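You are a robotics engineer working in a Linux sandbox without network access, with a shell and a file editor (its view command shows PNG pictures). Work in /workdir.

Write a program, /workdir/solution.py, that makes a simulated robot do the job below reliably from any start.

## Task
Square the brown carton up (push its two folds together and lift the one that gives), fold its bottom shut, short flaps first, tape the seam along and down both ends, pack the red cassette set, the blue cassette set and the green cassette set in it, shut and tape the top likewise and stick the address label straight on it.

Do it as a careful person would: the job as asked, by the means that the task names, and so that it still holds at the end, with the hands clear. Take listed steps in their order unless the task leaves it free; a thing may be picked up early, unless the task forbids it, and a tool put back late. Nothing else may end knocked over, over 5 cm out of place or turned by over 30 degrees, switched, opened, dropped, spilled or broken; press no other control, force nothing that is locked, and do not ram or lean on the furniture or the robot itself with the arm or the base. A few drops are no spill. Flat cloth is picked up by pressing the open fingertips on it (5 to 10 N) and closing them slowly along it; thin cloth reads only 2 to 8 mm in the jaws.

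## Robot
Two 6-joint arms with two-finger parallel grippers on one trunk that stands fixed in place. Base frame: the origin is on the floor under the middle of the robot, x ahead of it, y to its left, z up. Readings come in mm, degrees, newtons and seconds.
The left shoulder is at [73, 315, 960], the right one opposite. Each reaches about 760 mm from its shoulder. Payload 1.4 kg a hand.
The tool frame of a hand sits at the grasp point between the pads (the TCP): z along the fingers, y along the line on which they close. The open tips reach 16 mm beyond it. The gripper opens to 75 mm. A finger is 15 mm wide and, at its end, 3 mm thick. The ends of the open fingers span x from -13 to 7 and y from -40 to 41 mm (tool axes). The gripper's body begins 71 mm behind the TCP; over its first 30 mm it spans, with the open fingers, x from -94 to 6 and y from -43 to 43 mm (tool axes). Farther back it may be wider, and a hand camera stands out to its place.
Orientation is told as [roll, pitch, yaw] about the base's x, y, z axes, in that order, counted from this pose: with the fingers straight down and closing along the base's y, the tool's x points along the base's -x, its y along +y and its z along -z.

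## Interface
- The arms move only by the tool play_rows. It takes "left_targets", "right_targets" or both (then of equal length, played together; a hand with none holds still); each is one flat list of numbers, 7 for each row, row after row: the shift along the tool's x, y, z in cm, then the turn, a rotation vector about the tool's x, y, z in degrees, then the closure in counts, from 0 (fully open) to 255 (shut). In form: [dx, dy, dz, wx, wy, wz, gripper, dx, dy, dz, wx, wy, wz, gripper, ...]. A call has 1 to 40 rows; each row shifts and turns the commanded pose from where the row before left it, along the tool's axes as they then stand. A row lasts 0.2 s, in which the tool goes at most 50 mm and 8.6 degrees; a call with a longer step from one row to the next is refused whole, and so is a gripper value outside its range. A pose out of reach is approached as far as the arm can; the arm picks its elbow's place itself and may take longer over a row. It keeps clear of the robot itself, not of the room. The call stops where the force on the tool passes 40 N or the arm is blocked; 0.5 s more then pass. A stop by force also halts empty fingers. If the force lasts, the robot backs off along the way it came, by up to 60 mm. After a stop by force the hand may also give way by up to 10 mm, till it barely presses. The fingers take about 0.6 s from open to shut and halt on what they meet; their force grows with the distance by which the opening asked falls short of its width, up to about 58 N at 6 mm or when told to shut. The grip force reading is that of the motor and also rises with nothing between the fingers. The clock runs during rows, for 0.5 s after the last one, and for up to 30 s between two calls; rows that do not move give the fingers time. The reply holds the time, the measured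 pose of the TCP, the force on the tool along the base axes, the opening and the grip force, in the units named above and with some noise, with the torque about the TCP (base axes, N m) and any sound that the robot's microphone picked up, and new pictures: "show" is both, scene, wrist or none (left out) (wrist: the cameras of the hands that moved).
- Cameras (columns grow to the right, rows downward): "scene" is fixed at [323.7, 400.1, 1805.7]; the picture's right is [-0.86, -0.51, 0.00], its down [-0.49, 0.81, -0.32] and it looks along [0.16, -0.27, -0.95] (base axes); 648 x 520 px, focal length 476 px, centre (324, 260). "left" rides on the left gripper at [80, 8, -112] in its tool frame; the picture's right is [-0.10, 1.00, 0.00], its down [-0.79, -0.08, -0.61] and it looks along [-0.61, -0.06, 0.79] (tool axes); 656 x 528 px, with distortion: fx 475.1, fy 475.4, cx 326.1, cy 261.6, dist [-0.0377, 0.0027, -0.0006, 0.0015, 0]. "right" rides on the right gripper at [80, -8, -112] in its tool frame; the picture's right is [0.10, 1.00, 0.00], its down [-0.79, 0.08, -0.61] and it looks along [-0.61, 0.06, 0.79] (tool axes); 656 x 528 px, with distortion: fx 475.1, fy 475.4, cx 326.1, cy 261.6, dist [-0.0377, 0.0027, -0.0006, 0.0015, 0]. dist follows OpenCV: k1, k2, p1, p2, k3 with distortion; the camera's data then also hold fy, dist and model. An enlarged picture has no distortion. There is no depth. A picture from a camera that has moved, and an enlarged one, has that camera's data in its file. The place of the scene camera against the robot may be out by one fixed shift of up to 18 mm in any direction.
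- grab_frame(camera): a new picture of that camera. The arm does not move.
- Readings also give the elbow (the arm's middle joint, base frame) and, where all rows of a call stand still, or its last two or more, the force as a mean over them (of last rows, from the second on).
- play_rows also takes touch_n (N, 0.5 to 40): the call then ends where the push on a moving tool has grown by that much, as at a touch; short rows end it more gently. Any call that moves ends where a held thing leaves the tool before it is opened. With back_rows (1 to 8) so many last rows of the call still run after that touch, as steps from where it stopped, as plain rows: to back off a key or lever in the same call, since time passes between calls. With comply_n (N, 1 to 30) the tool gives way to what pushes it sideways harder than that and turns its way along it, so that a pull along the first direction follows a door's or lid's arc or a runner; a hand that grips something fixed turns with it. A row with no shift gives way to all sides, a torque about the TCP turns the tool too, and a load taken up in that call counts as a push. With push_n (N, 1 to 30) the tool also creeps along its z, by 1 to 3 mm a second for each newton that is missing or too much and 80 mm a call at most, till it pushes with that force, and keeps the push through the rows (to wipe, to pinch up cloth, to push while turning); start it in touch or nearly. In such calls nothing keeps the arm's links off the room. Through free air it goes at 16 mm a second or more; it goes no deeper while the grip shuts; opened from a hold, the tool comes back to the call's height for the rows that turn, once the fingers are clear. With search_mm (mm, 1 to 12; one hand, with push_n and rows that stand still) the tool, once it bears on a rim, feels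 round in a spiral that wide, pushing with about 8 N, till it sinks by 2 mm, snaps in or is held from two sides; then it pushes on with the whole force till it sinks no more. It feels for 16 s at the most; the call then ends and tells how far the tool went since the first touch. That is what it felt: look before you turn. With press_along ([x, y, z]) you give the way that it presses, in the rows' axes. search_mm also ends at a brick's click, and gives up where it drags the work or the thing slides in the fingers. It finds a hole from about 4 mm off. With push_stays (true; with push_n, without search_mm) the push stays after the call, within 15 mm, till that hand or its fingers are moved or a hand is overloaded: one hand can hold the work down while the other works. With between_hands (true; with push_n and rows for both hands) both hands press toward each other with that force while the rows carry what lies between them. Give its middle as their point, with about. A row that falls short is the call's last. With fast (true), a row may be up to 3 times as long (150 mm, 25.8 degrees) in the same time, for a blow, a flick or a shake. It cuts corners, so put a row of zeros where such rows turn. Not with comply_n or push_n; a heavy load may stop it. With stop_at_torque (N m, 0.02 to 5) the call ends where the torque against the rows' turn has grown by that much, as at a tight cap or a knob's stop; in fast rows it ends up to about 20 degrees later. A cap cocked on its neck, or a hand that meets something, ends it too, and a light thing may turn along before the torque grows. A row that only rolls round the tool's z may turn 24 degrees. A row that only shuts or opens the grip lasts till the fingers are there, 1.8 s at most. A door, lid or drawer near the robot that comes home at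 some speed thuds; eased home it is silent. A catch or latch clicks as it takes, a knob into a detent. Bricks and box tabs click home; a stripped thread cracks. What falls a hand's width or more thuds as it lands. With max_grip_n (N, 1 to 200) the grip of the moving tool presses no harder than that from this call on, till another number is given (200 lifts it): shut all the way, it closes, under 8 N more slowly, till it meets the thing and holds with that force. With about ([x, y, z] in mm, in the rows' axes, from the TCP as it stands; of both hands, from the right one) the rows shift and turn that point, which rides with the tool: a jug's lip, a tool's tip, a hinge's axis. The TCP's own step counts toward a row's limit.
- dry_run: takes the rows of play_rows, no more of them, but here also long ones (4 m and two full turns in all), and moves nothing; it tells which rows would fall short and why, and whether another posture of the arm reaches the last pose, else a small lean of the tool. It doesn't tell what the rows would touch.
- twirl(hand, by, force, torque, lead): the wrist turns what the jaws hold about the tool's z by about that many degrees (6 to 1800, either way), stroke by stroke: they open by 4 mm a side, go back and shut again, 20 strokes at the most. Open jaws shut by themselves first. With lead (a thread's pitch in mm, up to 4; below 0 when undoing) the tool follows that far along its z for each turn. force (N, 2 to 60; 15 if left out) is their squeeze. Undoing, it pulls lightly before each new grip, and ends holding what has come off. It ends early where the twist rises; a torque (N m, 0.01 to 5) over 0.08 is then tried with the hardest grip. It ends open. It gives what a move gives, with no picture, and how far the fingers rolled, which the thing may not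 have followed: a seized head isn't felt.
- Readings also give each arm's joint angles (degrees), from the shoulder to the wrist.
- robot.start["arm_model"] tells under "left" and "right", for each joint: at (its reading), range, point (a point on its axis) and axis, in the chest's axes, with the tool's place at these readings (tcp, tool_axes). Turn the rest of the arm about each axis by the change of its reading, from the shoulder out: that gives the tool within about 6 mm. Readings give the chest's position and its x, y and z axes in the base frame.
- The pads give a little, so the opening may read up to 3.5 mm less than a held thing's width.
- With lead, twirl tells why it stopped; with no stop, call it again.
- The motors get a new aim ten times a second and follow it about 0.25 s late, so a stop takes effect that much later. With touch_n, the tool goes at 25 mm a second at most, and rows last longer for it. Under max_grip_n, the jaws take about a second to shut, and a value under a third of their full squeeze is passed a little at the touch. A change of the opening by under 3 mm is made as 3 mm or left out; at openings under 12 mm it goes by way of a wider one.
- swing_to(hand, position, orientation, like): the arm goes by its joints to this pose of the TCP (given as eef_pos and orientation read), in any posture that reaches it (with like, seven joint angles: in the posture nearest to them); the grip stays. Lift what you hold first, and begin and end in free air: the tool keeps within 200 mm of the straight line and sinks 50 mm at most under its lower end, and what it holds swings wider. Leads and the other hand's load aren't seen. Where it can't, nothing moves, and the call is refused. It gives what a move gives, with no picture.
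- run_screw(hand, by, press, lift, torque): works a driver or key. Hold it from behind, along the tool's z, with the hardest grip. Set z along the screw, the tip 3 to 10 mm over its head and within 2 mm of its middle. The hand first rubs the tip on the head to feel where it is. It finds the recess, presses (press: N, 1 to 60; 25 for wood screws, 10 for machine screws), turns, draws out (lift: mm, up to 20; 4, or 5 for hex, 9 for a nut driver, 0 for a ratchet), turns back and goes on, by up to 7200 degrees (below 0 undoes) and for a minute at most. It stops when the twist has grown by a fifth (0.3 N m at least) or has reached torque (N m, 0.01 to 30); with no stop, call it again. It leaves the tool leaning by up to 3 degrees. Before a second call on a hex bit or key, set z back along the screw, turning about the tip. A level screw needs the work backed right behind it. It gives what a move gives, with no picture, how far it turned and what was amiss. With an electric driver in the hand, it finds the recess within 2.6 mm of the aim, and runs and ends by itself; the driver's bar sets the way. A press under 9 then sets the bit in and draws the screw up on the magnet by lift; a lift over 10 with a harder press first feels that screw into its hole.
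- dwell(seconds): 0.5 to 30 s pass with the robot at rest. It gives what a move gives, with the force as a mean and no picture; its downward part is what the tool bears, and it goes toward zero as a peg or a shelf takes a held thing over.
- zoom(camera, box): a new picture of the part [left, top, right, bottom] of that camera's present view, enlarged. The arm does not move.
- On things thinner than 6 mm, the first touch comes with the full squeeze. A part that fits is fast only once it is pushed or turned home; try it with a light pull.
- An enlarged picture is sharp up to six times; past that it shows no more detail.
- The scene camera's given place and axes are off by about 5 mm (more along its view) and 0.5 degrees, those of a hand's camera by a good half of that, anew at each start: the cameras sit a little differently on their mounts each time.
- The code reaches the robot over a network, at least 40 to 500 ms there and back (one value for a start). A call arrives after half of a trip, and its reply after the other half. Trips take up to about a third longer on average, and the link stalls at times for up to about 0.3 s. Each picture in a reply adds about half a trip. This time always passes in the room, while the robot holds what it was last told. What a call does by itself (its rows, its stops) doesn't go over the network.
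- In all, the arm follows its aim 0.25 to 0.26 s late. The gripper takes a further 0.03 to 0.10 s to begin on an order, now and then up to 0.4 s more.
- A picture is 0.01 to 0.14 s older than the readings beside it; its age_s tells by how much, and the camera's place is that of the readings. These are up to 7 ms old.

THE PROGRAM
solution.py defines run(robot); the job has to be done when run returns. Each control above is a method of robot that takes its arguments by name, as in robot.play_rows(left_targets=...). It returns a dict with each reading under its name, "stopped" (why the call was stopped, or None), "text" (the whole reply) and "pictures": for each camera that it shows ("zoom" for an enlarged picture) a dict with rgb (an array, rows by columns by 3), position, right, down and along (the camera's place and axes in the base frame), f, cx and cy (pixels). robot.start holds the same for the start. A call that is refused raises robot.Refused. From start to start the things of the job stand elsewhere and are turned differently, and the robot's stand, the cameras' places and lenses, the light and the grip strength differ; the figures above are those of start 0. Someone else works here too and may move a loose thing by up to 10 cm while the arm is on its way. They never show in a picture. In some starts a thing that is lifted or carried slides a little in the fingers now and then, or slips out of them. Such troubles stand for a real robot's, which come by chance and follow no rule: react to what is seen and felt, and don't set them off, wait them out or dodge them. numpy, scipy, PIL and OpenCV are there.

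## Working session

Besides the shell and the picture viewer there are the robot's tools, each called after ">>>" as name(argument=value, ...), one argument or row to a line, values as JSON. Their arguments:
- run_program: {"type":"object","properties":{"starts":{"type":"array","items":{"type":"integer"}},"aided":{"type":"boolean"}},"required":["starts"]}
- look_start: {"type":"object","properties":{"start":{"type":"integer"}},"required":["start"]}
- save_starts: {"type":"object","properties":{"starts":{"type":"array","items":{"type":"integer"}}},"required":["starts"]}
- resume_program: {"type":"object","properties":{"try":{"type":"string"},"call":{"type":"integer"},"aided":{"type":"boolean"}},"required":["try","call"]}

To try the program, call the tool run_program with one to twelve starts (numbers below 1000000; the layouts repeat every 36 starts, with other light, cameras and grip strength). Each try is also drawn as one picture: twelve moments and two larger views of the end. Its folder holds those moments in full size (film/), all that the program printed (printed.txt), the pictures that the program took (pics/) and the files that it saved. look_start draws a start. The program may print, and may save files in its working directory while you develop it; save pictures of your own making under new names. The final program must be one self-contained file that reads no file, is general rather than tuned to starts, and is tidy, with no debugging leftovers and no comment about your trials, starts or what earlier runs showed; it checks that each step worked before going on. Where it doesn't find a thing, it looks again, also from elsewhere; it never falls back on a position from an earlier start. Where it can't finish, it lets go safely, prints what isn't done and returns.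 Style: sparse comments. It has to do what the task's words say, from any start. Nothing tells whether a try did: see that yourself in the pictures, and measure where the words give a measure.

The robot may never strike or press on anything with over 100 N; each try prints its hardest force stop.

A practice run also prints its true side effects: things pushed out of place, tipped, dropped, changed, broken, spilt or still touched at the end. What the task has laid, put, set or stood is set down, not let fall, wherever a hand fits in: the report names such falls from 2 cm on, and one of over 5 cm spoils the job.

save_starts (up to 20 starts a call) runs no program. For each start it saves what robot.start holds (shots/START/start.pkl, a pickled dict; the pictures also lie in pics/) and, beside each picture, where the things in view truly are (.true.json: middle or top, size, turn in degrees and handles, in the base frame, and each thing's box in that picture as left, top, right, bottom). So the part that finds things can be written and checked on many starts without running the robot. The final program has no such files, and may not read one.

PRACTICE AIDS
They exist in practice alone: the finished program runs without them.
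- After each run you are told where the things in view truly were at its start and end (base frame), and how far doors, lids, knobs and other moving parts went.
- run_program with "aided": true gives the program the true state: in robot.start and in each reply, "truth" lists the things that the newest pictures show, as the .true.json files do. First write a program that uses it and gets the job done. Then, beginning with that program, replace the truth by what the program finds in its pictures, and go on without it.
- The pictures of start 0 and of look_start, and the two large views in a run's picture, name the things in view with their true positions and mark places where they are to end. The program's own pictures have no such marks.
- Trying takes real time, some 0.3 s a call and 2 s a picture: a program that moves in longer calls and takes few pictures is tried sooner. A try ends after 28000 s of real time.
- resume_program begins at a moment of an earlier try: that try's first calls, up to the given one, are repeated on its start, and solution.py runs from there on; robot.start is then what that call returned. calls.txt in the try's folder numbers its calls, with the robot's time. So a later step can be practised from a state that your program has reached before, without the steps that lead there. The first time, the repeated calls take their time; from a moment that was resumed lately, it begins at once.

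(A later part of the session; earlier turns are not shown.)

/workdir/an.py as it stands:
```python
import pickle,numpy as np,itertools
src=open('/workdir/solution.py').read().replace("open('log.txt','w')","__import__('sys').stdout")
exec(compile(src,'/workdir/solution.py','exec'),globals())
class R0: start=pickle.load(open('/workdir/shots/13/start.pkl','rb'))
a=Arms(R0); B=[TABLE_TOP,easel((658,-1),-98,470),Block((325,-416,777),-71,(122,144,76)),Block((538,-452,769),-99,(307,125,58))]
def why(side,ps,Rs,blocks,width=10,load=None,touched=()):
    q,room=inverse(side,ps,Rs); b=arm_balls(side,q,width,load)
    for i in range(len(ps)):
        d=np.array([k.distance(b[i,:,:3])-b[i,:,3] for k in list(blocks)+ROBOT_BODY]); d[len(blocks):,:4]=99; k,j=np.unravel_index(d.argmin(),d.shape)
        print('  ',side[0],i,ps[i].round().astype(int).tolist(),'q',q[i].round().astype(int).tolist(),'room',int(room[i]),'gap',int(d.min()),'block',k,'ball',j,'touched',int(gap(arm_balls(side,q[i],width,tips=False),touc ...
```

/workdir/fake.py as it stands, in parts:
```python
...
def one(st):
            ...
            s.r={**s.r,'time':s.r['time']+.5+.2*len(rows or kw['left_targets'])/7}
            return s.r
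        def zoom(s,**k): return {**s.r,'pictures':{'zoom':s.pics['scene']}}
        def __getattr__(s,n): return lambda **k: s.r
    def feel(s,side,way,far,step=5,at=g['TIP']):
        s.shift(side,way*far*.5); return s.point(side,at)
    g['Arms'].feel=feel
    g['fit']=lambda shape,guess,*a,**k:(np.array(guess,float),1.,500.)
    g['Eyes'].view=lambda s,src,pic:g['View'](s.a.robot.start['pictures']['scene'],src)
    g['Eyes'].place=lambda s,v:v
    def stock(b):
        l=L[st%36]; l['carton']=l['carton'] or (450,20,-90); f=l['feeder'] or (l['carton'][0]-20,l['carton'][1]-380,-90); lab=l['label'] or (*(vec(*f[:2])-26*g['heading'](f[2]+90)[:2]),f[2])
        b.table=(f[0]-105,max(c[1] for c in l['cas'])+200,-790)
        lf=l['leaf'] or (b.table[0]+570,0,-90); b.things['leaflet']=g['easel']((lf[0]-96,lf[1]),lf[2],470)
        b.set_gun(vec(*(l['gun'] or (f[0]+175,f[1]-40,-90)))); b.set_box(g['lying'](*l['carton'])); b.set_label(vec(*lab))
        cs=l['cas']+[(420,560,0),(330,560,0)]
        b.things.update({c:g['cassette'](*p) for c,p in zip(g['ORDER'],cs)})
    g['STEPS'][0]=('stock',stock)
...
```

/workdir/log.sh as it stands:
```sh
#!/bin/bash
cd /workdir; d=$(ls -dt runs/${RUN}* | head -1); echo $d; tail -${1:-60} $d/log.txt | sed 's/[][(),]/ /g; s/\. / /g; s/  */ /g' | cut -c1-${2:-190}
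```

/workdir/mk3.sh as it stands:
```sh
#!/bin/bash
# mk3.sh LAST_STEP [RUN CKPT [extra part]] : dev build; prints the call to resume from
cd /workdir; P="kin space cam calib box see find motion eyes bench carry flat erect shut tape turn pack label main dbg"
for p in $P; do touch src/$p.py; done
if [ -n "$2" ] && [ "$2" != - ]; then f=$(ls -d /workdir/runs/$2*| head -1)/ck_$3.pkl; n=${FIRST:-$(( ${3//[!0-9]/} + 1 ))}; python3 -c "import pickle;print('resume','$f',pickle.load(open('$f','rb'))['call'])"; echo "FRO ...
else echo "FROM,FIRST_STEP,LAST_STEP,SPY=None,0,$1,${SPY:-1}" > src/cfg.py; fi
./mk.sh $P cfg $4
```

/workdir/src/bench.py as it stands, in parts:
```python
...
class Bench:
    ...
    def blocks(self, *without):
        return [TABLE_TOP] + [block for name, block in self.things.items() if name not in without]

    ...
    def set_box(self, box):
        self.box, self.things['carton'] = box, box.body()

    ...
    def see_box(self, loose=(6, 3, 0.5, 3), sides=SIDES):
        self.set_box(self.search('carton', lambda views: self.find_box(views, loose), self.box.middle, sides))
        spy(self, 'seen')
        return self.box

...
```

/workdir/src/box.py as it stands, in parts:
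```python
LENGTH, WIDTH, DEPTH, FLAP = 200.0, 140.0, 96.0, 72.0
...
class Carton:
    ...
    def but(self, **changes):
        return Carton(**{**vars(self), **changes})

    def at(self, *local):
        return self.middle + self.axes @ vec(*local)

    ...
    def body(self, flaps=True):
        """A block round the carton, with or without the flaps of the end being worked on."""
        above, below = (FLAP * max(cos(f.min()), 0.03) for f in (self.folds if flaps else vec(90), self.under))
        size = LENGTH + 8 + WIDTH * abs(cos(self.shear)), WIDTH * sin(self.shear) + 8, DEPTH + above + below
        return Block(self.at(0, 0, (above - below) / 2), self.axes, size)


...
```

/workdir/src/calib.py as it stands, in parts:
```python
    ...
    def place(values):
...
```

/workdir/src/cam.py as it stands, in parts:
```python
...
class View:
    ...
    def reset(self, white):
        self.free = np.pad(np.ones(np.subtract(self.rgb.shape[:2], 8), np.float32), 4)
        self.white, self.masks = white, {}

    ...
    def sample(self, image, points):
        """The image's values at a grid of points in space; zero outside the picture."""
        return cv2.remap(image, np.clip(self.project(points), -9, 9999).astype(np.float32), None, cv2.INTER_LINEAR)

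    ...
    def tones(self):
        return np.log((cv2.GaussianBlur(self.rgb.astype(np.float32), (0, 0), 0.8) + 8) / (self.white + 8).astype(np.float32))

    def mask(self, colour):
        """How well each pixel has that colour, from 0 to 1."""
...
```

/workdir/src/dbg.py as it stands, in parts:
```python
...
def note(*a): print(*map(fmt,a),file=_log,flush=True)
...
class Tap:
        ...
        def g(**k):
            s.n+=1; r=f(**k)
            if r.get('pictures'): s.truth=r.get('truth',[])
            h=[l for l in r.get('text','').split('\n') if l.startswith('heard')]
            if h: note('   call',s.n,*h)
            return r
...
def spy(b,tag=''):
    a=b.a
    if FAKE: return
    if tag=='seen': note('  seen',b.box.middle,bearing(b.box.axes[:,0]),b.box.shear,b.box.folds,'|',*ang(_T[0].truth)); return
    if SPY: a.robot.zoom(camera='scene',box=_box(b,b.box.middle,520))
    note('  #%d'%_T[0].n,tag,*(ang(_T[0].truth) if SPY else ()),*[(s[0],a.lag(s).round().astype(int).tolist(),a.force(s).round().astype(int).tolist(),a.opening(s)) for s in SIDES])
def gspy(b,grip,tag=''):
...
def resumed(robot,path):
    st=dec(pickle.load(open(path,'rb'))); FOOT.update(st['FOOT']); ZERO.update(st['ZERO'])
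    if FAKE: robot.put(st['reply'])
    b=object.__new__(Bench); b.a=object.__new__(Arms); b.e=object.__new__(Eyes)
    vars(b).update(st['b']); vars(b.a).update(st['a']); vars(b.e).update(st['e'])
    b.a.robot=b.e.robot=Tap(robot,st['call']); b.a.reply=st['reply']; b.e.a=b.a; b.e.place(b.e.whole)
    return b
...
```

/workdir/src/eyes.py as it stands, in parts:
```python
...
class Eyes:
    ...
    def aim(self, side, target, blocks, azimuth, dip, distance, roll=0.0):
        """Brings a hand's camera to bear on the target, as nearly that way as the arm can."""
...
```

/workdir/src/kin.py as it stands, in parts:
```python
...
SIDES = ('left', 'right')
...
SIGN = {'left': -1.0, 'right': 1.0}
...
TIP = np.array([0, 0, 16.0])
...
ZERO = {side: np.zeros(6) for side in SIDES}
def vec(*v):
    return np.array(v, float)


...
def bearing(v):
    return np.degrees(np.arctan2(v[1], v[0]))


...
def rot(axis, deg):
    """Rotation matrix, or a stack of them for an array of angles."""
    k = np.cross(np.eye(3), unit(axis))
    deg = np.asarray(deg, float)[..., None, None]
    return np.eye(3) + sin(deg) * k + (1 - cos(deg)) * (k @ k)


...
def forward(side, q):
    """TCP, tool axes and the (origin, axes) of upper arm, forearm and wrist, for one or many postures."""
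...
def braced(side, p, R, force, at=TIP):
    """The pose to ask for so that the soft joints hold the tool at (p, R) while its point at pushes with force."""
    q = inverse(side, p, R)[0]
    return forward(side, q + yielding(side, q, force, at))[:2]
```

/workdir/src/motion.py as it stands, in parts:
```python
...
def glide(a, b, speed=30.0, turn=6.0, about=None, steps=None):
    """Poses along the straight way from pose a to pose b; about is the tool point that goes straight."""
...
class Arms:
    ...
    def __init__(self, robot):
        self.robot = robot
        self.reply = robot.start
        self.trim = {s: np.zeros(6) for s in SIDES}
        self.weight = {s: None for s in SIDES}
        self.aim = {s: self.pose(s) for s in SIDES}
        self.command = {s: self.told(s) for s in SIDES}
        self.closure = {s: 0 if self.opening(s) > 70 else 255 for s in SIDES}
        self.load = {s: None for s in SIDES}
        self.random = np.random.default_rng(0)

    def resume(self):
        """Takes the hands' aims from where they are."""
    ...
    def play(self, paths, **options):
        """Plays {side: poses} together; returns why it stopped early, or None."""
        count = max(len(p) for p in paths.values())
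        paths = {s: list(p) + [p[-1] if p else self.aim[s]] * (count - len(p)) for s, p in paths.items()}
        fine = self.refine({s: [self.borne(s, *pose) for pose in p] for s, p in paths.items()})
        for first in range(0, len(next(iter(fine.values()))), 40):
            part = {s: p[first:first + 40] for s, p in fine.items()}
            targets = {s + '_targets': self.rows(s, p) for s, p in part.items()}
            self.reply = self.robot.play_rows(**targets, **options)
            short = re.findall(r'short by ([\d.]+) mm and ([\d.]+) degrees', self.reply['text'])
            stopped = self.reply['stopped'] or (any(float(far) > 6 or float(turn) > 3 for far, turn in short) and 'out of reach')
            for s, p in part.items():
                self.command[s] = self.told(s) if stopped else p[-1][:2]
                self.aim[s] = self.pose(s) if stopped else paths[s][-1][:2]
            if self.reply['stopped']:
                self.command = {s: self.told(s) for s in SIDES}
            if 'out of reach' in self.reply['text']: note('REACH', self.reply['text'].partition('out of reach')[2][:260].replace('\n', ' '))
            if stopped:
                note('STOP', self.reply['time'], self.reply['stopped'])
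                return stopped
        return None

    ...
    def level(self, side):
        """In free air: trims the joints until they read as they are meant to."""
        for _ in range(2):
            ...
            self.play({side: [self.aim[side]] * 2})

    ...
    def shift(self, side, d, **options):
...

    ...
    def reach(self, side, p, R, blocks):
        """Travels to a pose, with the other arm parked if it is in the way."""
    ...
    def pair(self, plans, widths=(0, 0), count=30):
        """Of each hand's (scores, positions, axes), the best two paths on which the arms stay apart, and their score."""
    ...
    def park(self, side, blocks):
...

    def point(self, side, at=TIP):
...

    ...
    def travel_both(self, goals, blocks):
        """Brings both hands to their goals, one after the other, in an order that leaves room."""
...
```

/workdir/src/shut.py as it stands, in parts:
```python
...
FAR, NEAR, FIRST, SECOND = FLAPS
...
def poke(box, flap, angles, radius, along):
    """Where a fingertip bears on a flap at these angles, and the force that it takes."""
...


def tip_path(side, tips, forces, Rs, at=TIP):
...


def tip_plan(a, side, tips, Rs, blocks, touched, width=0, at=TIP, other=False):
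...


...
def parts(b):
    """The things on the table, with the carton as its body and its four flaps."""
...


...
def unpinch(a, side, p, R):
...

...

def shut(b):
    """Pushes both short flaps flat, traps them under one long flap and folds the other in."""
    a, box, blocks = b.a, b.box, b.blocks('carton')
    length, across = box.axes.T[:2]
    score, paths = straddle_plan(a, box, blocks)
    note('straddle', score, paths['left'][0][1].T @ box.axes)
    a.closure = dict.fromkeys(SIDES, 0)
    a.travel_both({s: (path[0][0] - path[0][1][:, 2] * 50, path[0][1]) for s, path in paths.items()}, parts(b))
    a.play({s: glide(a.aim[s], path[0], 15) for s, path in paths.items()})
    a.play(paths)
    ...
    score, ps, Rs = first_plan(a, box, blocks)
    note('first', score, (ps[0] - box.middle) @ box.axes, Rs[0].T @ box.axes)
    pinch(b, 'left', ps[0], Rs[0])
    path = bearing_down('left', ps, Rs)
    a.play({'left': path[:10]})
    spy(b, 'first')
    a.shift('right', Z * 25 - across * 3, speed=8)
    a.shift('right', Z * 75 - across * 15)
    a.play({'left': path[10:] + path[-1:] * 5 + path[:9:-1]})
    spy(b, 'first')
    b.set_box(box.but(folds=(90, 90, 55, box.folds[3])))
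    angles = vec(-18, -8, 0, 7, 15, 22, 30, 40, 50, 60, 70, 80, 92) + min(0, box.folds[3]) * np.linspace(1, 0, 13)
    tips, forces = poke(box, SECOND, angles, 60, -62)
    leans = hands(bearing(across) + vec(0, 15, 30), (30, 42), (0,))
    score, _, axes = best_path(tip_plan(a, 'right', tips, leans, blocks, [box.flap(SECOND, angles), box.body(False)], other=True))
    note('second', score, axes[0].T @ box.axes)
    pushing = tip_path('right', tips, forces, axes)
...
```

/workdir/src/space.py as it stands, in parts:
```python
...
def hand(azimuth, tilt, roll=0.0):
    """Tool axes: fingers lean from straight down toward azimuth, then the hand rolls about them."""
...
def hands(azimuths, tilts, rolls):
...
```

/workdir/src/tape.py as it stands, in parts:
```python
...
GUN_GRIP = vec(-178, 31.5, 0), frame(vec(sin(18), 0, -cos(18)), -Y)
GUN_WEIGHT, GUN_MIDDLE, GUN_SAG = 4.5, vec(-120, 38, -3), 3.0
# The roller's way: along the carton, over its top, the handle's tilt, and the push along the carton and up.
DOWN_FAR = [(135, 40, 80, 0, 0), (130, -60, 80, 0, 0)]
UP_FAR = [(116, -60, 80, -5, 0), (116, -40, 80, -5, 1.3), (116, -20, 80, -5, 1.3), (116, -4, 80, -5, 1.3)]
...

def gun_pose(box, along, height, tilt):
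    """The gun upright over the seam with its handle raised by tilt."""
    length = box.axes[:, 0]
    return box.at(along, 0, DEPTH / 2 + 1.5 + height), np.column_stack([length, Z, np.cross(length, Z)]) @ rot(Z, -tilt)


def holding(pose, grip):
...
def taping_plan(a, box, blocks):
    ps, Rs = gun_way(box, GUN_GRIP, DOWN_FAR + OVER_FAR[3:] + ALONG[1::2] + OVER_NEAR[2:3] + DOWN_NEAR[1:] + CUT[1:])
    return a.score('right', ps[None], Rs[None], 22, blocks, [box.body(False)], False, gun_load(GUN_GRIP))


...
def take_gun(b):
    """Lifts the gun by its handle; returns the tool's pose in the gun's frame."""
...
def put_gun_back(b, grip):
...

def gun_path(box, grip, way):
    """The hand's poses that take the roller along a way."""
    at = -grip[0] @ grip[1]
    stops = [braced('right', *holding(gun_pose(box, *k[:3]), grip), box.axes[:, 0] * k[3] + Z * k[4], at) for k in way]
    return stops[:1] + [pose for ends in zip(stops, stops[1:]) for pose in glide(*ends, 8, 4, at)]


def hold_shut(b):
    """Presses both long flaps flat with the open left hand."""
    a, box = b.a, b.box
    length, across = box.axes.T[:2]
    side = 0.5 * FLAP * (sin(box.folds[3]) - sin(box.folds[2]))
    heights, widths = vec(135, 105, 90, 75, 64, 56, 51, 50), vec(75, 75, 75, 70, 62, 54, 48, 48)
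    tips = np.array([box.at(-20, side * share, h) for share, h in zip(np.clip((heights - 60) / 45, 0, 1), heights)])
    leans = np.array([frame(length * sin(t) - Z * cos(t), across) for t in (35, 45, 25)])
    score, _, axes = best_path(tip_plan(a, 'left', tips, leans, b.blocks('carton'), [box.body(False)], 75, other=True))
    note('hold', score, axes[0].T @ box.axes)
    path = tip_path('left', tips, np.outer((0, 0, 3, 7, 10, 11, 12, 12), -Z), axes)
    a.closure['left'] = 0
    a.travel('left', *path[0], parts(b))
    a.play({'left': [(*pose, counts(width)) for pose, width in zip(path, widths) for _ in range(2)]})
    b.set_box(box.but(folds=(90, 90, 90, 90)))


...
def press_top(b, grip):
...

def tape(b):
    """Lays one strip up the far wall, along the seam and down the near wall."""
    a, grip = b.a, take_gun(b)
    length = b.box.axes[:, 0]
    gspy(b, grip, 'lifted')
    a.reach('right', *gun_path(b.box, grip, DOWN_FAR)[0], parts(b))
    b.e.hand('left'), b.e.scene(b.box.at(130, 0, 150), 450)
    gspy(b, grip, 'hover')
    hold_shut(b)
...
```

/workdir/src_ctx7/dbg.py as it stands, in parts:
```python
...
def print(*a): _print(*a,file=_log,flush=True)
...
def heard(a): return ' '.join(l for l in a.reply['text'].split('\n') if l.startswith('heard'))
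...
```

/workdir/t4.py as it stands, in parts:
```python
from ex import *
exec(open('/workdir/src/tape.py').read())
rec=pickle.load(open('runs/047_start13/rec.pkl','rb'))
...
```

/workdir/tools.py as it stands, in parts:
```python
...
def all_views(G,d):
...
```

```bash
cd /workdir && grep -h "heard\|^(" runs/051*/log.txt runs/051*/printed.txt 2>/dev/null | cut -c1-150 | tail -22; python3 - <<'EOF'
s=open('/workdir/src/shut.py').read()
i=s.index("    a.play({'left': path[10:] + path[-1:] * 5")
s=s[:i]+'''    a.play({'left': path[10:] + path[-1:] * 5 + path[:8:-1]})
    spy(b, 'first')
    unpinch(a, 'left', ps[7], Rs[7])
    b.set_box(box.but(folds=(88, 88, 33, box.folds[3])))
    spy(b, 'unpinched')


def creasing_plan(a, box, blocks):
    """The left fingertips lay the first long flap flat and hold the carton down by it; the right ones push the second in."""
    sweeps = {'left': (FIRST, np.linspace(box.folds[2] - 18, 90, 13), 50),
              'right': (SECOND, vec(-18, -8, 0, 7, 15, 22, 30, 40, 50, 60, 70, 80, 90) + min(0, box.folds[3]) * np.linspace(1, 0, 13), 60)}
    plans = {}
    for side, (flap, angles, radius) in sweeps.items():
        leans = hands(bearing(box.axes[:, 1] * SIGN[side]) + vec(-30, 0, 30), (30, 45), (0, 90, -90))
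        tips = poke(box, flap, angles, radius, -25 * SIGN[side])[0]
        plans[side] = tip_plan(a, side, tips, leans, blocks, [box.flap(flap, angles), box.body(False)])
    plans['left'] = plans['left'][0], *(np.repeat(x[:, -1:], 13, 1) for x in plans['left'][1:])
    score, best = a.pair(plans)
    return score, {s: (*poke(box, *sweeps[s], -25 * SIGN[s]), best[s][1][0]) for s in SIDES}


def crease_long_flaps(b):
    """Folds both long flaps in, so that they stay leaning inward."""
    a, box = b.a, b.box
    score, ways = creasing_plan(a, box, b.blocks('carton'))
    note('crease', score, *[ways[s][2].T[2] @ box.axes for s in SIDES])
    (tips, _, R), (_, forces, _) = ways['left'], ways['right']
    pinning = tip_path('left', tips, np.outer(np.interp(range(13), (4, 9, 11, 12), (0, 6, 7, 17)), -Z), R)
    pushing = tip_path('right', *ways['right'])
    a.closure = dict.fromkeys(SIDES, 255)
    a.travel_both({'left': pinning[0], 'right': pushing[0]}, parts(b))
    a.play({'left': pinning + pinning[-1:] * 2})
    spy(b, 'pinned')
    holding_back = [braced('left', tips[-1] - R @ TIP, R, -Z * 17 - f * (0.5, 0.5, 0)) for f in forces]
    for k in (slice(0, 5), slice(5, 8), slice(8, 13)):
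        a.play({'right': pushing[k], 'left': holding_back[k]})
        spy(b, 'second')
    a.play({s: [(tip - R @ TIP + Z * 4, R) for tip in tips[:4:-1]] for s, (tips, _, R) in ways.items()})
    a.play({s: glide(a.aim[s], (a.aim[s][0] + Z * 40 - box.axes[:, 1] * 20 * SIGN[s], a.aim[s][1])) for s in SIDES})
    b.set_box(box.but(folds=(86, 86, 46, 46)))
    b.see_box((8, 5, 1, 8))


def shut(b):
    trap_short_flaps(b)
    crease_long_flaps(b)
'''
s=s.replace('''def shut(b):
    """Pushes both short flaps flat, traps them under one long flap and folds the other in."""''','''def trap_short_flaps(b):
    """Pushes both short flaps flat and folds one long flap over them."""''')
open('/workdir/src/shut.py','w').write(s)
EOF
./mk3.sh 6 063 5 && OMP_NUM_THREADS=1 python3 fake.py 13 | tail
```

```text
((98, 17, 75), (0, 0)) true [94, -3, 16] t 76 (92, np.float64(-2.3)) off [-7, 7, 21] F [1.7 2.  0.8]  
((98, 12, 75), (0, -6)) true [91, -5, 12] t 76 (92, np.float64(-1.4)) off [-7, 5, 17] F [0.1 0.2 7.6]  
((75, 12, 72), (-1.5, -6)) true [68, -2, 12] t 73 (92, np.float64(-2.2)) off [-9, 7, 16] F [1.9 0.7 7.7] heard: rip 
((50, 12, 62), (-1.5, -6)) true [44, -2, 12] t 63 (92, np.float64(-2.5)) off [-11, 8, 17] F [0.6 1.6 6.8] heard: rip 
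((20, 12, 55), (-1.5, -6)) true [17, -2, 12] t 56 (92, np.float64(-2.3)) off [-12, 8, 16] F [-0.1  1.2  7.7] heard: rip 
((-10, 12, 50), (-1.5, -6)) true [-15, -2, 11] t 51 (92, np.float64(-2.3)) off [-12, 8, 16] F [0.3 1.4 6.3] heard: rip 
((-40, 12, 45), (-1.5, -6)) true [-45, -6, 9] t 46 (91, np.float64(-2.8)) off [-13, 9, 15] F [1.  1.  6.2] heard: rip 
((-70, 12, 40), (-1.5, -6)) true [-75, -3, 9] t 42 (91, np.float64(-3.0)) off [-14, 9, 13] F [ 0.5 -2.2  4.7] heard: rip 
((-100, 12, 35), (-1.5, -6)) true [-107, -3, 7] t 37 (91, np.float64(-2.8)) off [-14, 8, 13] F [ 1.9 -1.1  4.3] heard: rip 
((-102, 16, 35), (0, 0)) true [-106, -1, 14] t 37 (92, np.float64(-2.9)) off [-13, 7, 14] F [ 0.6 -0.5  0.6]  
((-121, 15, 35), (0, 0)) true [-125, -3, 15] t 37 (92, np.float64(-2.8)) off [-13, 7, 14] F [ 0.7 -1.7  0.3]  
((-121, -6, 32), (0, 0)) true [-126, 1, -2] t 34 (93, np.float64(-2.5)) off [-12, 7, 13] F [-0.6  0.   0.8]  
((-116, -6, 32), (5, 0)) true [-100, -15, 6] t 30 (91, np.float64(-2.8)) off [-11, 7, 12] F [-1.2  1.1  1.5]  
((-116, -25, 25), (5, -1.3)) true [-89, -21, 4] t 20 (90, np.float64(-2.7)) off [-13, 4, 9] F [-0.1  1.1  6.1]  
((-116, -45, 25), (5, -1.3)) true [-85, -22, 2] t 16 (90, np.float64(-2.7)) off [-11, 4, 7] F [-1.1  0.8 10.6]  
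((-116, -60, 25), (5, -1.3)) true [-82, -23, -1] t 14 (90, np.float64(-2.7)) off [-10, 4, 5] F [-2.1  0.4 13.2]  
((-116, -75, 25), (5, -1.3)) true [-79, -23, -3] t 11 (89, np.float64(-3.5)) off [-10, 4, 3] F [-2.8 -0.3 15.7]  
((-120, -70, 25), (0, 0)) true [-82, -19, -4] t 13 (90, np.float64(-3.7)) off [-14, 5, 4] F [ 1.4 -0.6 14.2]  
((-118, -70, 45), (0, 0)) true [-76, 3, 1] t 34 (96, np.float64(-4.1)) off [-14, 11, 8] F [ 0.3 -1.5 14. ] heard: rip 
((-135, -30, 45), (0, 0)) true [-112, 3, 4] t 40 (94, np.float64(-3.9)) off [-15, 11, 10] F [ 1.1 -0.4  7.4] heard: rip 
((-135, 40, 55), (0, 0)) true [-141, 0, 33] t 56 (92, np.float64(-3.1)) off [-11, 11, 18] F [ 0.5  0.1 -0.5]  
((-135, 90, 55), (0, 0)) true [-136, 0, 84] t 56 (92, np.float64(-3.2)) off [-13, 12, 23] F [ 0.6 -1.2 -2. ]  
resume /workdir/runs/063_start13/ck_5.pkl 273
>> 6 fold the bottom shut
straddle 9.4 [[-0.59  0.   -0.81] [ 0.    1.   -0.  ] [ 0.81 -0.   -0.59]]
right [ -0.4 -27.5  36. ] left [-74.6   3.   25.1]
first 5.9 [-72.5  74.8  97.9] [[-0.17 -0.06 -0.98] [-0.    1.   -0.06] [ 0.98 -0.01 -0.17]]
crease 6.4 [ 0.35 -0.61 -0.71] [ 0.25  0.43 -0.87]
!!REACH  crease_long_flaps shut run one <module> left (0.2 1 [494.  18. 997.] [ 24.  57.  20.  88.  49. -71.])
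!!REACH  follow travel aim views search see_box left (-0.0 0 [ 485.   28. 1009.] [ 24.  54.  22.  88.  50. -63.])

13 ok 2s cpu 452s sim 2 !!
```

```bash
cd /workdir && python3 - <<'EOF'
s=open('/workdir/src/shut.py').read()
s=s.replace('''    a.play({s: [(tip - R @ TIP + Z * 4, R) for tip in tips[:4:-1]] for s, (tips, _, R) in ways.items()})
    a.play({s: glide(a.aim[s], (a.aim[s][0] + Z * 40 - box.axes[:, 1] * 20 * SIGN[s], a.aim[s][1])) for s in SIDES})
''','''    a.play({s: [(tip - R @ TIP + Z * 4, R) for tip in tips[::-1]] for s, (tips, _, R) in ways.items()})
''')
open('/workdir/src/shut.py','w').write(s)

s=open('/workdir/src/motion.py').read()
s=s.replace('''        self.random = np.random.default_rng(0)
''','''        self.random = np.random.default_rng(0)
        self.heard = []
''')
s=s.replace('''        for first in range(0, len(next(iter(fine.values()))), 40):''','''        self.heard = []
        for first in range(0, len(next(iter(fine.values()))), 40):''')
s=s.replace('''            short = re.findall(''','''            self.heard += re.findall(r'\\w+', ' '.join(re.findall('heard:(.*)', self.reply['text'])))
            short = re.findall(''')
open('/workdir/src/motion.py','w').write(s)

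s=open('/workdir/src/tape.py').read()
i=s.index('def gun_path'); j=s.index('def hold_shut')
s=s[:i]+'''class Roller:
    """Leads the gun's roller over the carton; slip is where it truly is less where it reads, in the carton's axes."""

    def __init__(self, b, grip):
        self.b, self.grip, self.slip, self.at = b, grip, np.zeros(3), -grip[0] @ grip[1]

    def pose(self, along, height, tilt, push, lift):
        box = self.b.box
        p, R = holding(gun_pose(box, along, height, tilt), self.grip)
        return braced('right', p - box.axes @ self.slip, R, box.axes[:, 0] * push + Z * lift, self.at)

    def miss(self, along, height, *_):
        """What the roller lacks of that place, in the carton's axes."""
        box = self.b.box
        return (gun_pose(box, along, height, 0)[0] - self.b.a.point('right', self.at)) @ box.axes - self.slip

    def follow(self, way):
        """Returns how many lengths of tape were heard to come off the roll."""
        a, stops = self.b.a, [self.b.a.aim['right']] + [self.pose(*k) for k in way]
        a.play({'right': [pose for ends in zip(stops, stops[1:]) for pose in glide(*ends, 8, 4, self.at)]})
        gspy(self.b, self.grip, way[-1]); note('      slip', self.slip, 'miss', self.miss(*way[-1]), a.heard)
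        return a.heard.count('rip')

    def press(self, place, axis):
        """Presses on a face, which shows where the roller is along that axis."""
        rips = self.follow([place])
        self.slip[axis] += np.clip(self.miss(*place)[axis], -14, 14)
        return rips + self.follow([place])

    def line_up(self, place):
        """Lines the roller up with the seam, by the camera of the hand that holds the flaps."""
        b, sides = self.b, np.arange(-60, 60.1, 0.5)
        view, box = b.e.hand('left'), b.box
        turns, spans = np.arange(-8, 8.1, 0.5), np.arange(-20, 96, 2.0)
        lines = box.at(0, 0, DEPTH / 2 + 1.5) + (rot(Z, turns) @ box.axes[:, 0])[:, None] * spans[:, None]
        strips = lines[:, None] + np.outer(sides, box.axes[:, 1])[:, None]
        light, free = (vec(*(view.sample(image, strip) for strip in strips)) for image in (view.tones()[..., 1], view.free))
        dips = ((ndimage.median_filter(light, (1, 31, 1)) - light) * ndimage.minimum_filter1d(free, 15, 1)).mean(-1)
        turn, side = np.unravel_index(np.argmax(ndimage.uniform_filter1d(dips, 5)), dips.shape)
        note('seam', turns[turn], sides[side], dips.max())
        if dips.max() > 0.12:
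            b.set_box(box.but(middle=box.at(0, sides[side], 0), axes=rot(Z, turns[turn]) @ box.axes))
        box, roller = b.box, b.a.point('right', self.at)
        lines = (roller - box.axes[:, 0] * 12 + np.outer(np.arange(-4, 16), Z))[:, None] + np.outer(sides, box.axes[:, 1])
        tape = (view.sample(view.mask('tape'), lines) * view.sample(view.free, lines)).mean(0)
        match = np.convolve(tape, np.r_[[-1] * 16, [1] * 100, [-1] * 16] / 100, 'same')
        note('roller', sides[np.argmax(match)], match.max())
        if match.max() > 0.4:
            self.slip[1] = sides[np.argmax(match)]

    def tape_wall(self, clear, way):
        """Rolls over a wall; if no tape comes, again a little to either side."""
        for side in (0, 7, -14):
            self.slip[1] += side
            self.follow(clear)
            if self.press(way[0], 0) + self.follow(way[1:]):
                return True
            self.follow([(clear[-1][0], *way[-1][1:3], 0, 0)])
            clear = clear[-1:]
        self.slip[1] += 7
        return False


'''+s[j:]
i=s.index('def tape(b)')
s=s[:i]+'''def lay_strip(b, grip):
    """Lays one strip up the far wall, along the seam and down the near wall; returns whether all of it was heard."""
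    a, roller = b.a, Roller(b, grip)
    a.reach('right', *roller.pose(*DOWN_FAR[0]), parts(b))
    a.level('right')
    hold_shut(b)
    spy(b, 'held')
    roller.line_up(DOWN_FAR[0])
    whole = roller.tape_wall(DOWN_FAR, UP_FAR)
    roller.follow(OVER_FAR[:3])
    rips = roller.press(OVER_FAR[3], 2) + roller.follow(OVER_FAR[4:])
    a.shift('left', Z * 22, speed=5)
    a.shift('left', Z * 50 - b.box.axes[:, 0] * 30)
    press_top(b, grip)
    spy(b, 'pressed')
    rips += roller.follow(ALONG[:-1])
    roller.slip[2] += np.clip(roller.miss(*ALONG[-2])[2], -10, 10)
    edge = ALONG[-1][0] + roller.miss(*ALONG[-2])[0]
    rips += roller.follow([(edge, *ALONG[-1][1:])])
    whole &= roller.tape_wall(OVER_NEAR, DOWN_NEAR)
    for k in CUT:
        roller.follow([k])
    a.shift('left', Z * 25, speed=6)
    a.shift('left', Z * 50)
    a.park('left', b.blocks())
    return whole and rips >= 6


def tape(b):
    grip = take_gun(b)
    note('strip', lay_strip(b, grip))
    put_gun_back(b, grip)
    b.see_box((8, 5, 1, 4))
'''
i=s.index('DOWN_FAR = '); j=s.index('def gun_pose')
s=s[:i]+'''DOWN_FAR = [(135, 35, 80, 0, 0), (130, -60, 80, 0, 0)]
UP_FAR = [(116, -60, 80, -5, 0), (116, -40, 80, -5, 1.3), (116, -20, 80, -5, 1.3), (116, -4, 80, -5, 1.3)]
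OVER_FAR = [(120, -2, 80, 0, 0), (118, 19, 78, 0, 0), (98, 19, 75, 0, 0), (98, 12, 75, 0, -6), (72, 12, 72, -1.5, -6)]
ALONG = [(x, 12, tilt, -1.5, -6) for x, tilt in ((50, 62), (20, 55), (-10, 50), (-40, 45), (-70, 38), (-100, 35))]
OVER_NEAR = [(-104, 16, 35, 0, 0), (-126, 15, 35, 0, 0), (-126, -17, 32, 0, 0)]
DOWN_NEAR = [(-116, -17, 32, 5, 0), (-116, -38, 30, 5, -1.3), (-116, -58, 30, 5, -1.3)]
CUT = [(-120, -60, 30, 0, 0), (-120, -60, 50, 0, 0), (-140, -30, 50, 0, 0), (-140, 70, 55, 0, 0)]


'''+s[j:]
s=s.replace('GUN_SAG = 4.5, vec(-120, 38, -3), 3.0','GUN_SAG = 4.5, vec(-120, 38, -3), 0.0')
s=s.replace("OVER_NEAR[2:3] + DOWN_NEAR[1:] + CUT[1:]","OVER_NEAR[2:] + DOWN_NEAR[2:] + CUT[1:]")
s=s.replace("for t in (35, 45, 25)","for t in (35, 45)")
open('/workdir/src/tape.py','w').write(s)
EOF
./mk3.sh 7 063 5 && OMP_NUM_THREADS=1 python3 fake.py 13 | grep -v slip | tail -20
cat > t9.py <<'EOF'
from an import *
import tools
b=resumed(R0,'/workdir/runs/064_start13/ck_6.pkl')
V=tools.all_views(globals(),'/workdir/runs/064_start13'); v=[v for v in V if v.source=='left' and v.n in range(328,332)][0]
v=b.e.place(v); b.e.hand=lambda s:v
grip=GUN_GRIP; r=Roller(b,grip)
p,R,_=forward('right',v.arms['right'][0]+ZERO['right']); b.a.pose=lambda s:(p,R)
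print(r.miss(*DOWN_FAR[0])); r.line_up(None); print(r.slip,r.miss(*DOWN_FAR[0]),b.box.middle,bearing(b.box.axes[:,0]))
EOF
python3 t9.py
```

```text
resume /workdir/runs/063_start13/ck_5.pkl 273
gun [ 524.  -459.   -99.7] [ 524.  -459.   -99.7]
hold 15.0 [[-0.82  0.   -0.57] [ 0.    1.   -0.  ] [ 0.57 -0.   -0.82]]
,i)
                       ~~~~^^^
  File "/workdir/solution.py", line 2036, in tape
    note('strip', lay_strip(b, grip))
                  ~~~~~~~~~^^^^^^^^^
  File "/workdir/solution.py", line 2013, in lay_strip
    roller.line_up(DOWN_FAR[0])
    ~~~~~~~~~~~~~~^^^^^^^^^^^^^
  File "/workdir/solution.py", line 1939, in line_up
    light, free = (vec(*(view.sample(image, strip) for strip in strips)) for image in (view.tones()[..., 1], view.free))
                                                                                       ~~~~~~~~~~^^
  File "/workdir/solution.py", line 299, in tones
    return np.log((cv2.GaussianBlur(self.rgb.astype(np.float32), (0, 0), 0.8) + 8) / (self.white + 8).astype(np.float32))
                                                                                      ^^^^^^^^^^
AttributeError: 'View' object has no attribute 'white'. Did you mean: 'hide'?


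13 AttributeError("'View' object has no attribute 'white'") 2s cpu 472s sim 0 !!
[-0.2 11.5 -1.1]
seam 0.5 -1.5 0.7
roller -45.5 0.0
[0. 0. 0.] [-0.1 11.2 -1.1] [478.  -26.6 859. ] -30.034441757263906
```

```bash
cd /workdir && sed -i "s/tape = (view.sample(view.mask('tape'), lines) \* view.sample(view.free, lines)).mean(0)/tape = view.sample(view.mask('tape'), lines).mean(0)/" src/tape.py && python3 - <<'EOF'
s=open('/workdir/fake.py').read()
s=s.replace("    g['Eyes'].view=lambda s,src,pic:g['View'](s.a.robot.start['pictures']['scene'],src)\n","""    def view(s,src,pic):
        v=g['View'](s.a.robot.start['pictures']['scene'],src); v.reset(vec(150,145,130)); return v
    g['Eyes'].view=view
    if 'Roller' in g:
        g['Roller'].line_up=lambda *a:0; g['Roller'].miss=lambda *a:np.zeros(3); f0=g['Roller'].follow; g['Roller'].follow=lambda s,w:f0(s,w)+9
""")
open('/workdir/fake.py','w').write(s)
EOF
./mk3.sh 7 063 5 && python3 t9.py && OMP_NUM_THREADS=1 python3 fake.py 13 | grep -v slip | tail -8
```

```text
resume /workdir/runs/063_start13/ck_5.pkl 273
[-0.2 11.5 -1.1]
seam 0.5 -1.5 0.7
roller -0.5 0.6
[ 0.  -0.5  0. ] [-0.1 11.7 -1.1] [478.  -26.6 859. ] -30.034441757263906
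crease 6.4 [ 0.35 -0.61 -0.71] [ 0.25  0.43 -0.87]
>> 7 tape the bottom
gun [ 524.  -459.   -99.7] [ 524.  -459.   -99.7]
hold 15.0 [[-0.82  0.   -0.57] [ 0.    1.   -0.  ] [ 0.57 -0.   -0.82]]
press 9.5 [-25.1  65.9  62.3] [[ 0.38 -0.66  0.64] [-0.87 -0.5  -0.  ] [ 0.32 -0.56 -0.77]]
strip True

13 ok 4s cpu 544s sim 0 !!
```

>>> resume_program(
  try="063_start13",
  call=273,
  aided=true,
)

```text
start 13: the program ran to its end; ended at 684 s after 200 calls; force stops 1, the hardest at 62 N; side effects: post carton back bottom is still touched; post carton front top is still touched; picture: runs/065_start13/film.png
truly, at the start (base frame, mm): brown carton middle [487.0, 71.0, 742.0], turned -88.0 degrees; cassette set middle [334.0, 405.0, 776.0], turned -81.0 degrees; brown carton inside top [444.0, 70.0, 813.0], turned -88.0 degrees; cassette set middle [346.0, 212.0, 776.0], turned 174.0 degrees; cassette set middle [508.0, 344.0, 776.0], turned -116.0 degrees; address label middle [305.0, -424.0, 815.0], turned -71.0 degrees; brown carton back bottom flap middle [408.0, -72.0, 751.0], turned to 0.0 degrees (shut 90.0, open 0.0); brown carton front bottom flap middle [403.0, 68.0, 742.0], turned to 0.0 degrees (shut 90.0, open 0.0); brown carton left bottom flap middle [406.0, 98.0, 748.0], turned to 0.0 degrees (shut 90.0, open 0.0); brown carton back wall middle [492.0, -68.0, 751.0], turned to 178.0 degrees (shut 90.0, open 0.0); brown carton left wall middle [485.0, 102.0, 748.0], turned to 2.0 degrees (shut 90.0, open 0.0); brown carton back top flap middle [576.0, -65.0, 751.0], turned to 0.0 degrees (shut 90.0, open 0.0); brown carton front top flap middle [570.0, 75.0, 742.0], turned to 0.0 degrees (shut 90.0, open 0.0); brown carton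 left top flap middle [565.0, 105.0, 748.0], turned to 0.0 degrees (shut 90.0, open 0.0); label feeder middle [330.0, -416.0, 777.0], turned -71.0 degrees
truly, at the end (base frame, mm): brown carton middle [157.0, 99.0, 898.0], turned -20.0 degrees; cassette set middle [334.0, 405.0, 776.0], turned -81.0 degrees; brown carton inside top [199.0, 78.0, 966.0], turned -20.0 degrees; cassette set middle [352.0, 530.0, 776.0], turned -180.0 degrees; cassette set middle [479.0, 456.0, 776.0], turned -90.0 degrees; address label middle [305.0, -424.0, 815.0], turned -71.0 degrees; brown carton back bottom flap middle [252.0, 90.0, 1059.0], turned to -68.7 degrees (shut 90.0, open 0.0); brown carton back wall middle [236.0, 139.0, 1012.0], turned to 83.7 degrees (shut 90.0, open 0.0); brown carton left wall middle [118.0, 148.0, 1013.0], turned to 96.3 degrees (shut 90.0, open 0.0); brown carton left bottom flap middle [86.0, 122.0, 1045.0], turned to -100.1 degrees (shut 90.0, open 0.0); brown carton back top flap middle [239.0, 215.0, 978.0], turned to 5.9 degrees (shut 90.0, open 0.0); brown carton right bottom flap middle [246.0, 36.0, 935.0], turned to 52.2 degrees (shut 90.0, open 0.0); brown carton left top flap middle [124.0, 222.0, 983.0], turned to 1.5 degrees (shut 90.0, open 0.0); brown carton front bottom flap middle [149.0, 21.0, 927.0], turned to -4.4 degrees (shut 90.0, open 0.0); brown carton right wall middle [274.0, 90.0, 897.0], turned to 96.3 degrees (shut 90.0, open 0.0); brown carton front top flap middle [162.0, 177.0, 867.0], turned to -0.2 degrees (shut 90.0, open 0.0)
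truly, parts that move: brown carton back bottom flap turns from 90 (shut) to 0 (open) degrees: 0 at the start, -149.5 to 52.7 on the way, -68.7 at the end; brown carton front bottom flap turns from 90 (shut) to 0 (open) degrees: 0 at the start, -16.5 to 23.6 on the way, -4.4 at the end; brown carton left bottom flap turns from 90 (shut) to 0 (open) degrees: 0 at the start, -170 to 103.4 on the way, -100.1 at the end; brown carton back wall turns from 90 (shut) to 0 (open) degrees: 178 at the start, 77.4 to 178 on the way, 83.7 at the end; brown carton left wall turns from 90 (shut) to 0 (open) degrees: 2 at the start, 2 to 102.6 on the way, 96.3 at the end; brown carton back top flap turns from 90 (shut) to 0 (open) degrees: 0 at the start, -6.1 to 14.2 on the way, 5.9 at the end; brown carton front top flap turns from 90 (shut) to 0 (open) degrees: 0 at the start, -6.4 to 2.6 on the way, -0.2 at the end; brown carton left top flap turns from 90 (shut) to 0 (open) degrees: 0 at the start, -0.3 to 1.6 on the way, 1.5 at the end
```

```bash
cd /workdir && RUN=065 ./log.sh 90 200 | sed 's/Bb:90 Fb:90 Lb:90 Rb:90//'
```

```text
runs/065_start13
 slip 3.2 7 0 miss 9.8 -11.3 -10.1 
 #365 130 -4 80 0 0 roller 124 -5 0 true 121 41 2 dtilt 1.2 Bb:27 Fb:8 Lb:92 Rb:80 Bt:3 401.5 -47 859 -37.0 F -1 -2 -3 -7 -0 21 22.0
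 slip 3.2 7 0 miss 2.8 -2.5 -4.3 
 #367 130 -60 80 0 0 roller 126 6 -56 true 126 51 -53 dtilt 0.7 Bb:27 Fb:8 Lb:92 Rb:80 Bt:3 401.5 -47 859 -37.0 F 0 -0 -3 -7 0 22 22.0
 slip 3.2 -7 0 miss 0.8 0.6 -3.8 
 #369 116 -60 80 -5 0 roller 111 9 -58 true 115 53 -55 dtilt 0.6 Bb:27 Fb:8 Lb:92 Rb:80 Bt:3 401.5 -47 859 -37.0 F 6 2 -4 -7 1 21 22.0
 slip 3.2 -7 0 miss 1.8 -1.7 -2.4 
 #371 116 -60 80 -5 0 roller 111 9 -58 true 114 53 -55 dtilt 0.6 Bb:27 Fb:8 Lb:92 Rb:80 Bt:3 401.5 -47 859 -37.0 F 6 2 -3 -7 0 22 22.0
 slip 5 -7 0 miss 0.1 -1.7 -2.2 
 #373 116 -4 80 -5 1.3 roller 102 17 6 true 106 63 8 dtilt 0.9 Bb:27 Fb:8 Lb:92 Rb:80 Bt:3 401.5 -47 859 -37.0 F 4 1 -5 -7 -1 21 22.0
 slip 5 -7 0 miss 8.9 -10 -9.6 
 #375 130 -4 80 0 0 roller 123 9 1 true 122 59 1 dtilt 2.4 Bb:27 Fb:8 Lb:92 Rb:80 Bt:3 401.5 -47 859 -37.0 F -0 -0 -4 -5 -1 22 22.0
 slip 5 -7 0 miss 1.8 -1.5 -5.3 
 #377 98 19 75 0 0 roller 104 2 22 true 105 51 22 dtilt 1.8 Bb:27 Fb:8 Lb:92 Rb:80 Bt:3 401.5 -47 859 -37.0 F 2 1 -3 -6 -0 22 22.0
 slip 5 0 0 miss -11.2 -1.5 -3.4 
 #379 98 12 75 0 -6 roller 101 -9 8 true 102 43 9 dtilt 2.5 Bb:27 Fb:8 Lb:92 Rb:80 Bt:4 402 -47 859 -37.0 F 2 -0 -0 -5 2 22 22.0
 slip 5 0 0 miss -8.3 8.6 4.2 
 #381 98 12 75 0 -6 roller 103 -6 7 true 103 46 9 dtilt 2.9 Bb:27 Fb:8 Lb:92 Rb:80 Bt:4 402 -47 859 -37.0 F 2 -0 4 -6 -0 21 22.0
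 slip 5 0 4.2 miss -9.7 5.6 0.4 
REACH approached as far as the arm can: row 6 row 6: the arm would meet the other arm; short by 6.0 mm and 0.0 degrees right joints allow a turn about the tool's z of: 130.0 -10.0 chest position: -0.3
 #383 72 12 72 -1.5 -6 roller 98 -8 8 true 100 42 9 dtilt 2.1 Bb:27 Fb:8 Lb:92 Rb:80 Bt:4 402 -46.5 859 -37.0 F 5 3 0 -7 1 22 22.0
 slip 5 0 4.2 miss -31.2 8.2 -0.4 
REACH approached as far as the arm can: row 1 row 1: the arm would meet the other arm; short by 3.0 mm and 0.0 degrees right_eef_pos: 481.2 -40.9 1108.3 right_orientation: -57.7 -64.5 98.2 right_wrist
press -1.1 -27.3 64.3 62.3 0.54 -0.54 0.64 -0.71 -0.71 -0 0.45 -0.45 -0.77 
resync left -0.6 -0.6 -3.7 4.7 8 7.3 
 #390 pressed W 87.2 Bb:-89 Fb:-2 Lb:-121 Rb:60 Bt:6 431.5 -12 843.5 98.0 87 l -8 -12 -5 -1 1 14 3.1 r -14 1 -21 3 1 -2 22.0 
 #392 -70 12 38 -1.5 -6 roller -29 -18 32 true 0 53 44 dtilt 2.8 Bb:-136 Fb:-9 Lb:-142 Rb:59 Bt:6 367.5 39 843 -129.0 F 11 1 3 -6 -3 8 22.0
 slip 5 0 4.2 miss -46.4 17.9 -24.5 
REACH approached as far as the arm can: row 10 row 10: the arm would meet the other arm; short by 5.0 mm and 0.0 degrees right joints allow a turn about the tool's z of: 0.0 0.0 the left upper arm lea
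 #394 -146.4 12 35 -1.5 -6 roller -89 -24 50 true -9 -10 62 dtilt 1.9 Bb:-148 Fb:-15 Lb:-170 Rb:59 Bt:6 357.5 54.5 843 -136.0 F 8 -5 6 -6 -6 10 22.8
 slip 5 0 -5.8 miss -62.4 24.3 -32.2 
 #396 -126 -17 32 0 0 roller -75 -9 47 true 6 -13 61 dtilt 1.6 Bb:-148 Fb:-16 Lb:-170 Rb:58 Bt:6 364.5 49.5 842.5 -140.0 F 1 -0 11 -2 -5 10 22.8
 slip 5 0 -5.8 miss -56.4 8.7 -57.7 
 #398 -116 -17 32 5 0 roller -46 -29 43 true -12 -44 56 dtilt 0.9 Bb:-148 Fb:-16 Lb:-154 Rb:57 Bt:6 364.5 49 842.5 -140.0 F 4 1 3 -3 -4 12 22.8
 slip 5 0 -5.8 miss -75.2 29.1 -54.5 
 #400 -116 -17 32 5 0 roller -36 -32 35 true -12 -53 47 dtilt 1.3 Bb:-148 Fb:-16 Lb:-156 Rb:57 Bt:6 364.5 49 842.5 -141.0 F 0 0 4 -0 -3 8 22.4
 slip -9 0 -5.8 miss -70.7 32.3 -46.5 
 #402 -116 -58 30 5 -1.3 roller -30 -32 31 true -10 -58 45 dtilt 1.2 Bb:-148 Lb:-164 Rb:57 Bt:6 Ft:-3 366 48 842.5 -143.0 F -1 -1 17 1 -3 7 22.8
 slip -9 0 -5.8 miss -76.7 31.5 -82.9 
 #404 -126 -58 30 0 0 roller -37 -31 32 true -11 -57 46 dtilt 1.1 Bb:-148 Lb:-164 Rb:56 Bt:6 Ft:-3 364.5 49.5 842.5 -141.0 F 7 -1 13 -3 -3 9 22.8
 slip -9 0 -5.8 miss -80.1 31 -84.1 
 #406 -126 -17 32 0 0 roller -47 -36 35 true -19 -51 46 dtilt 1.9 Bb:-150 Fb:-12 Lb:-153 Rb:55 Bt:6 359.5 54.5 842.5 -137.0 F 6 -1 4 -4 -2 10 22.8
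 slip -9 7 -5.8 miss -69.9 29.1 -45.9 
 #408 -116 -17 32 5 0 roller -39 -38 34 true -15 -56 46 dtilt 2.5 Bb:-149 Fb:-14 Lb:-154 Rb:55 Bt:6 362 52 842 -140.0 F 1 1 4 -2 -4 7 22.4
 slip -9 7 -5.8 miss -68.1 30.5 -45.2 
 #410 -116 -17 32 5 0 roller -27 -37 30 true -11 -65 42 dtilt 2.5 Bb:-149 Fb:-14 Lb:-153 Rb:55 Bt:6 363.5 50.5 842 -142.0 F 1 1 3 -1 -4 7 22.4
 slip -23 7 -5.8 miss -66 30.1 -41.6 
 #412 -116 -58 30 5 -1.3 roller -19 -36 25 true -11 -72 40 dtilt 1.6 Bb:-148 Lb:-162 Rb:55 Bt:6 Ft:-3 364 50 842 -142.0 F -0 1 18 0 -4 7 22.8
 slip -23 7 -5.8 miss -73.5 28.6 -76.9 
 #414 -126 -58 30 0 0 roller -26 -34 26 true -14 -70 41 dtilt 1.4 Bb:-149 Lb:-161 Rb:54 Bt:6 Ft:-3 363 51.5 842 -140.0 F 9 -1 14 -5 -2 11 22.8
 slip -23 7 -5.8 miss -77.2 26.9 -78.1 
 #416 -126 -17 32 0 0 roller -33 -27 30 true -9 -61 42 dtilt 0.9 Bb:-149 Fb:-13 Lb:-153 Rb:54 Bt:6 362 52 842 -139.0 F 5 -2 3 -3 -2 9 22.4
 slip -23 -7 -5.8 miss -69.6 33.6 -41.4 
 #418 -116 -17 32 5 0 roller -25 -26 29 true -4 -64 41 dtilt 1.2 Bb:-148 Fb:-14 Lb:-153 Rb:54 Bt:6 365.5 49.5 842.5 -142.0 F 0 -0 4 0 -2 8 22.4
 slip -23 -7 -5.8 miss -68.4 33 -40.4 
 #420 -116 -17 32 5 0 roller -13 -24 26 true 1 -75 38 dtilt 1.5 Bb:-148 Fb:-14 Lb:-152 Rb:54 Bt:6 365.5 49.5 842.5 -142.0 F 1 -2 3 -2 -2 8 22.0
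 slip -37 -7 -5.8 miss -65.6 30.7 -37.1 
 #422 -116 -58 30 5 -1.3 roller -6 -20 18 true 5 -82 34 dtilt 1.5 Bb:-148 Lb:-162 Rb:53 Bt:6 Ft:-3 365.5 49 842.5 -142.0 F 2 -1 15 -0 -3 8 22.4
 slip -37 -7 -5.8 miss -72.6 27.2 -70.6 
 #424 -126 -58 30 0 0 roller -14 -21 20 true 0 -80 35 dtilt 1.6 Bb:-149 Lb:-161 Rb:53 Bt:6 Ft:-3 363.5 51.5 842.5 -139.0 F 11 -1 13 -4 -1 10 22.8
 slip -37 -7 -5.8 miss -74.7 27.8 -72.4 
 #426 -120 -60 30 0 0 roller -13 -21 19 true -1 -80 34 dtilt 1.4 Bb:-149 Lb:-161 Rb:53 Bt:6 Ft:-3 363.5 51.5 842 -139.0 F 8 1 14 -3 -2 10 22.8
 slip -37 0 -5.8 miss -69.5 20.5 -72.8 
 #428 -120 -60 50 0 0 roller -9 -10 -9 true 15 -83 6 dtilt 2.3 Bb:-148 Fb:-13 Lb:-140 Rb:52 Bt:6 364 51 842.5 -140.0 F 6 -5 7 -4 -1 8 22.8
 slip -37 0 -5.8 miss -74.4 10.1 -44.8 
 #430 -140 -30 50 0 0 roller -25 -20 6 true 0 -75 18 dtilt 2.7 Bb:-149 Fb:-11 Lb:-135 Rb:52 Bt:6 358.5 55 842.5 -136.0 F 10 -2 -0 -6 -0 10 22.4
 slip -37 0 -5.8 miss -78.3 20 -29.8 
 #432 -140 70 55 0 0 roller -72 3 81 true 24 -11 87 dtilt 3.3 Bb:-147 Fb:-6 Lb:-147 Rb:51 Bt:6 365 49.5 848.5 -141.0 F 1 -1 -3 -2 -3 7 22.0
 slip -37 0 -5.8 miss -31.4 -3.1 -5.1 
resync left -8.1 4.9 6.8 -11.2 -13.8 -12.4 
strip False
resync right 1.4 -3.2 6.2 -2.8 -0.8 1.1 
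resync left -0.5 1.4 -1.5 2.2 -1.3 -0.2 
resync left 0.7 -1.5 3.1 -4.5 3.8 -1.7 
resync right 1.9 1.7 -0.4 0 1.7 1.7 
resync left 0 0.4 -0.5 2.3 -2.3 1.7 
Traceback most recent call last :
 File "solution.py" line 2180 in run
 note '>>' i name ; step b ; save b i 
 ~~~~^^^
 File "solution.py" line 2038 in tape
 b.see_box 8 5 1 4 
 ~~~~~~~~~^^^^^^^^^^^^^^
 File "solution.py" line 1172 in see_box
 self.set_box self.search 'carton' lambda views: self.find_box views loose self.box.middle sides 
 ~~~~~~~~~~~^^^^^^^^^^^^^^^^^^^^^^^^^^^^^^^^^^^^^^^^^^^^^^^^^^^^^^^^^^^^^^^^^^^^^^^^^^^^^
 File "solution.py" line 1156 in search
 raise Trouble f'the {name} is not to be seen' 
<run_path>.Trouble: the carton is not to be seen
```

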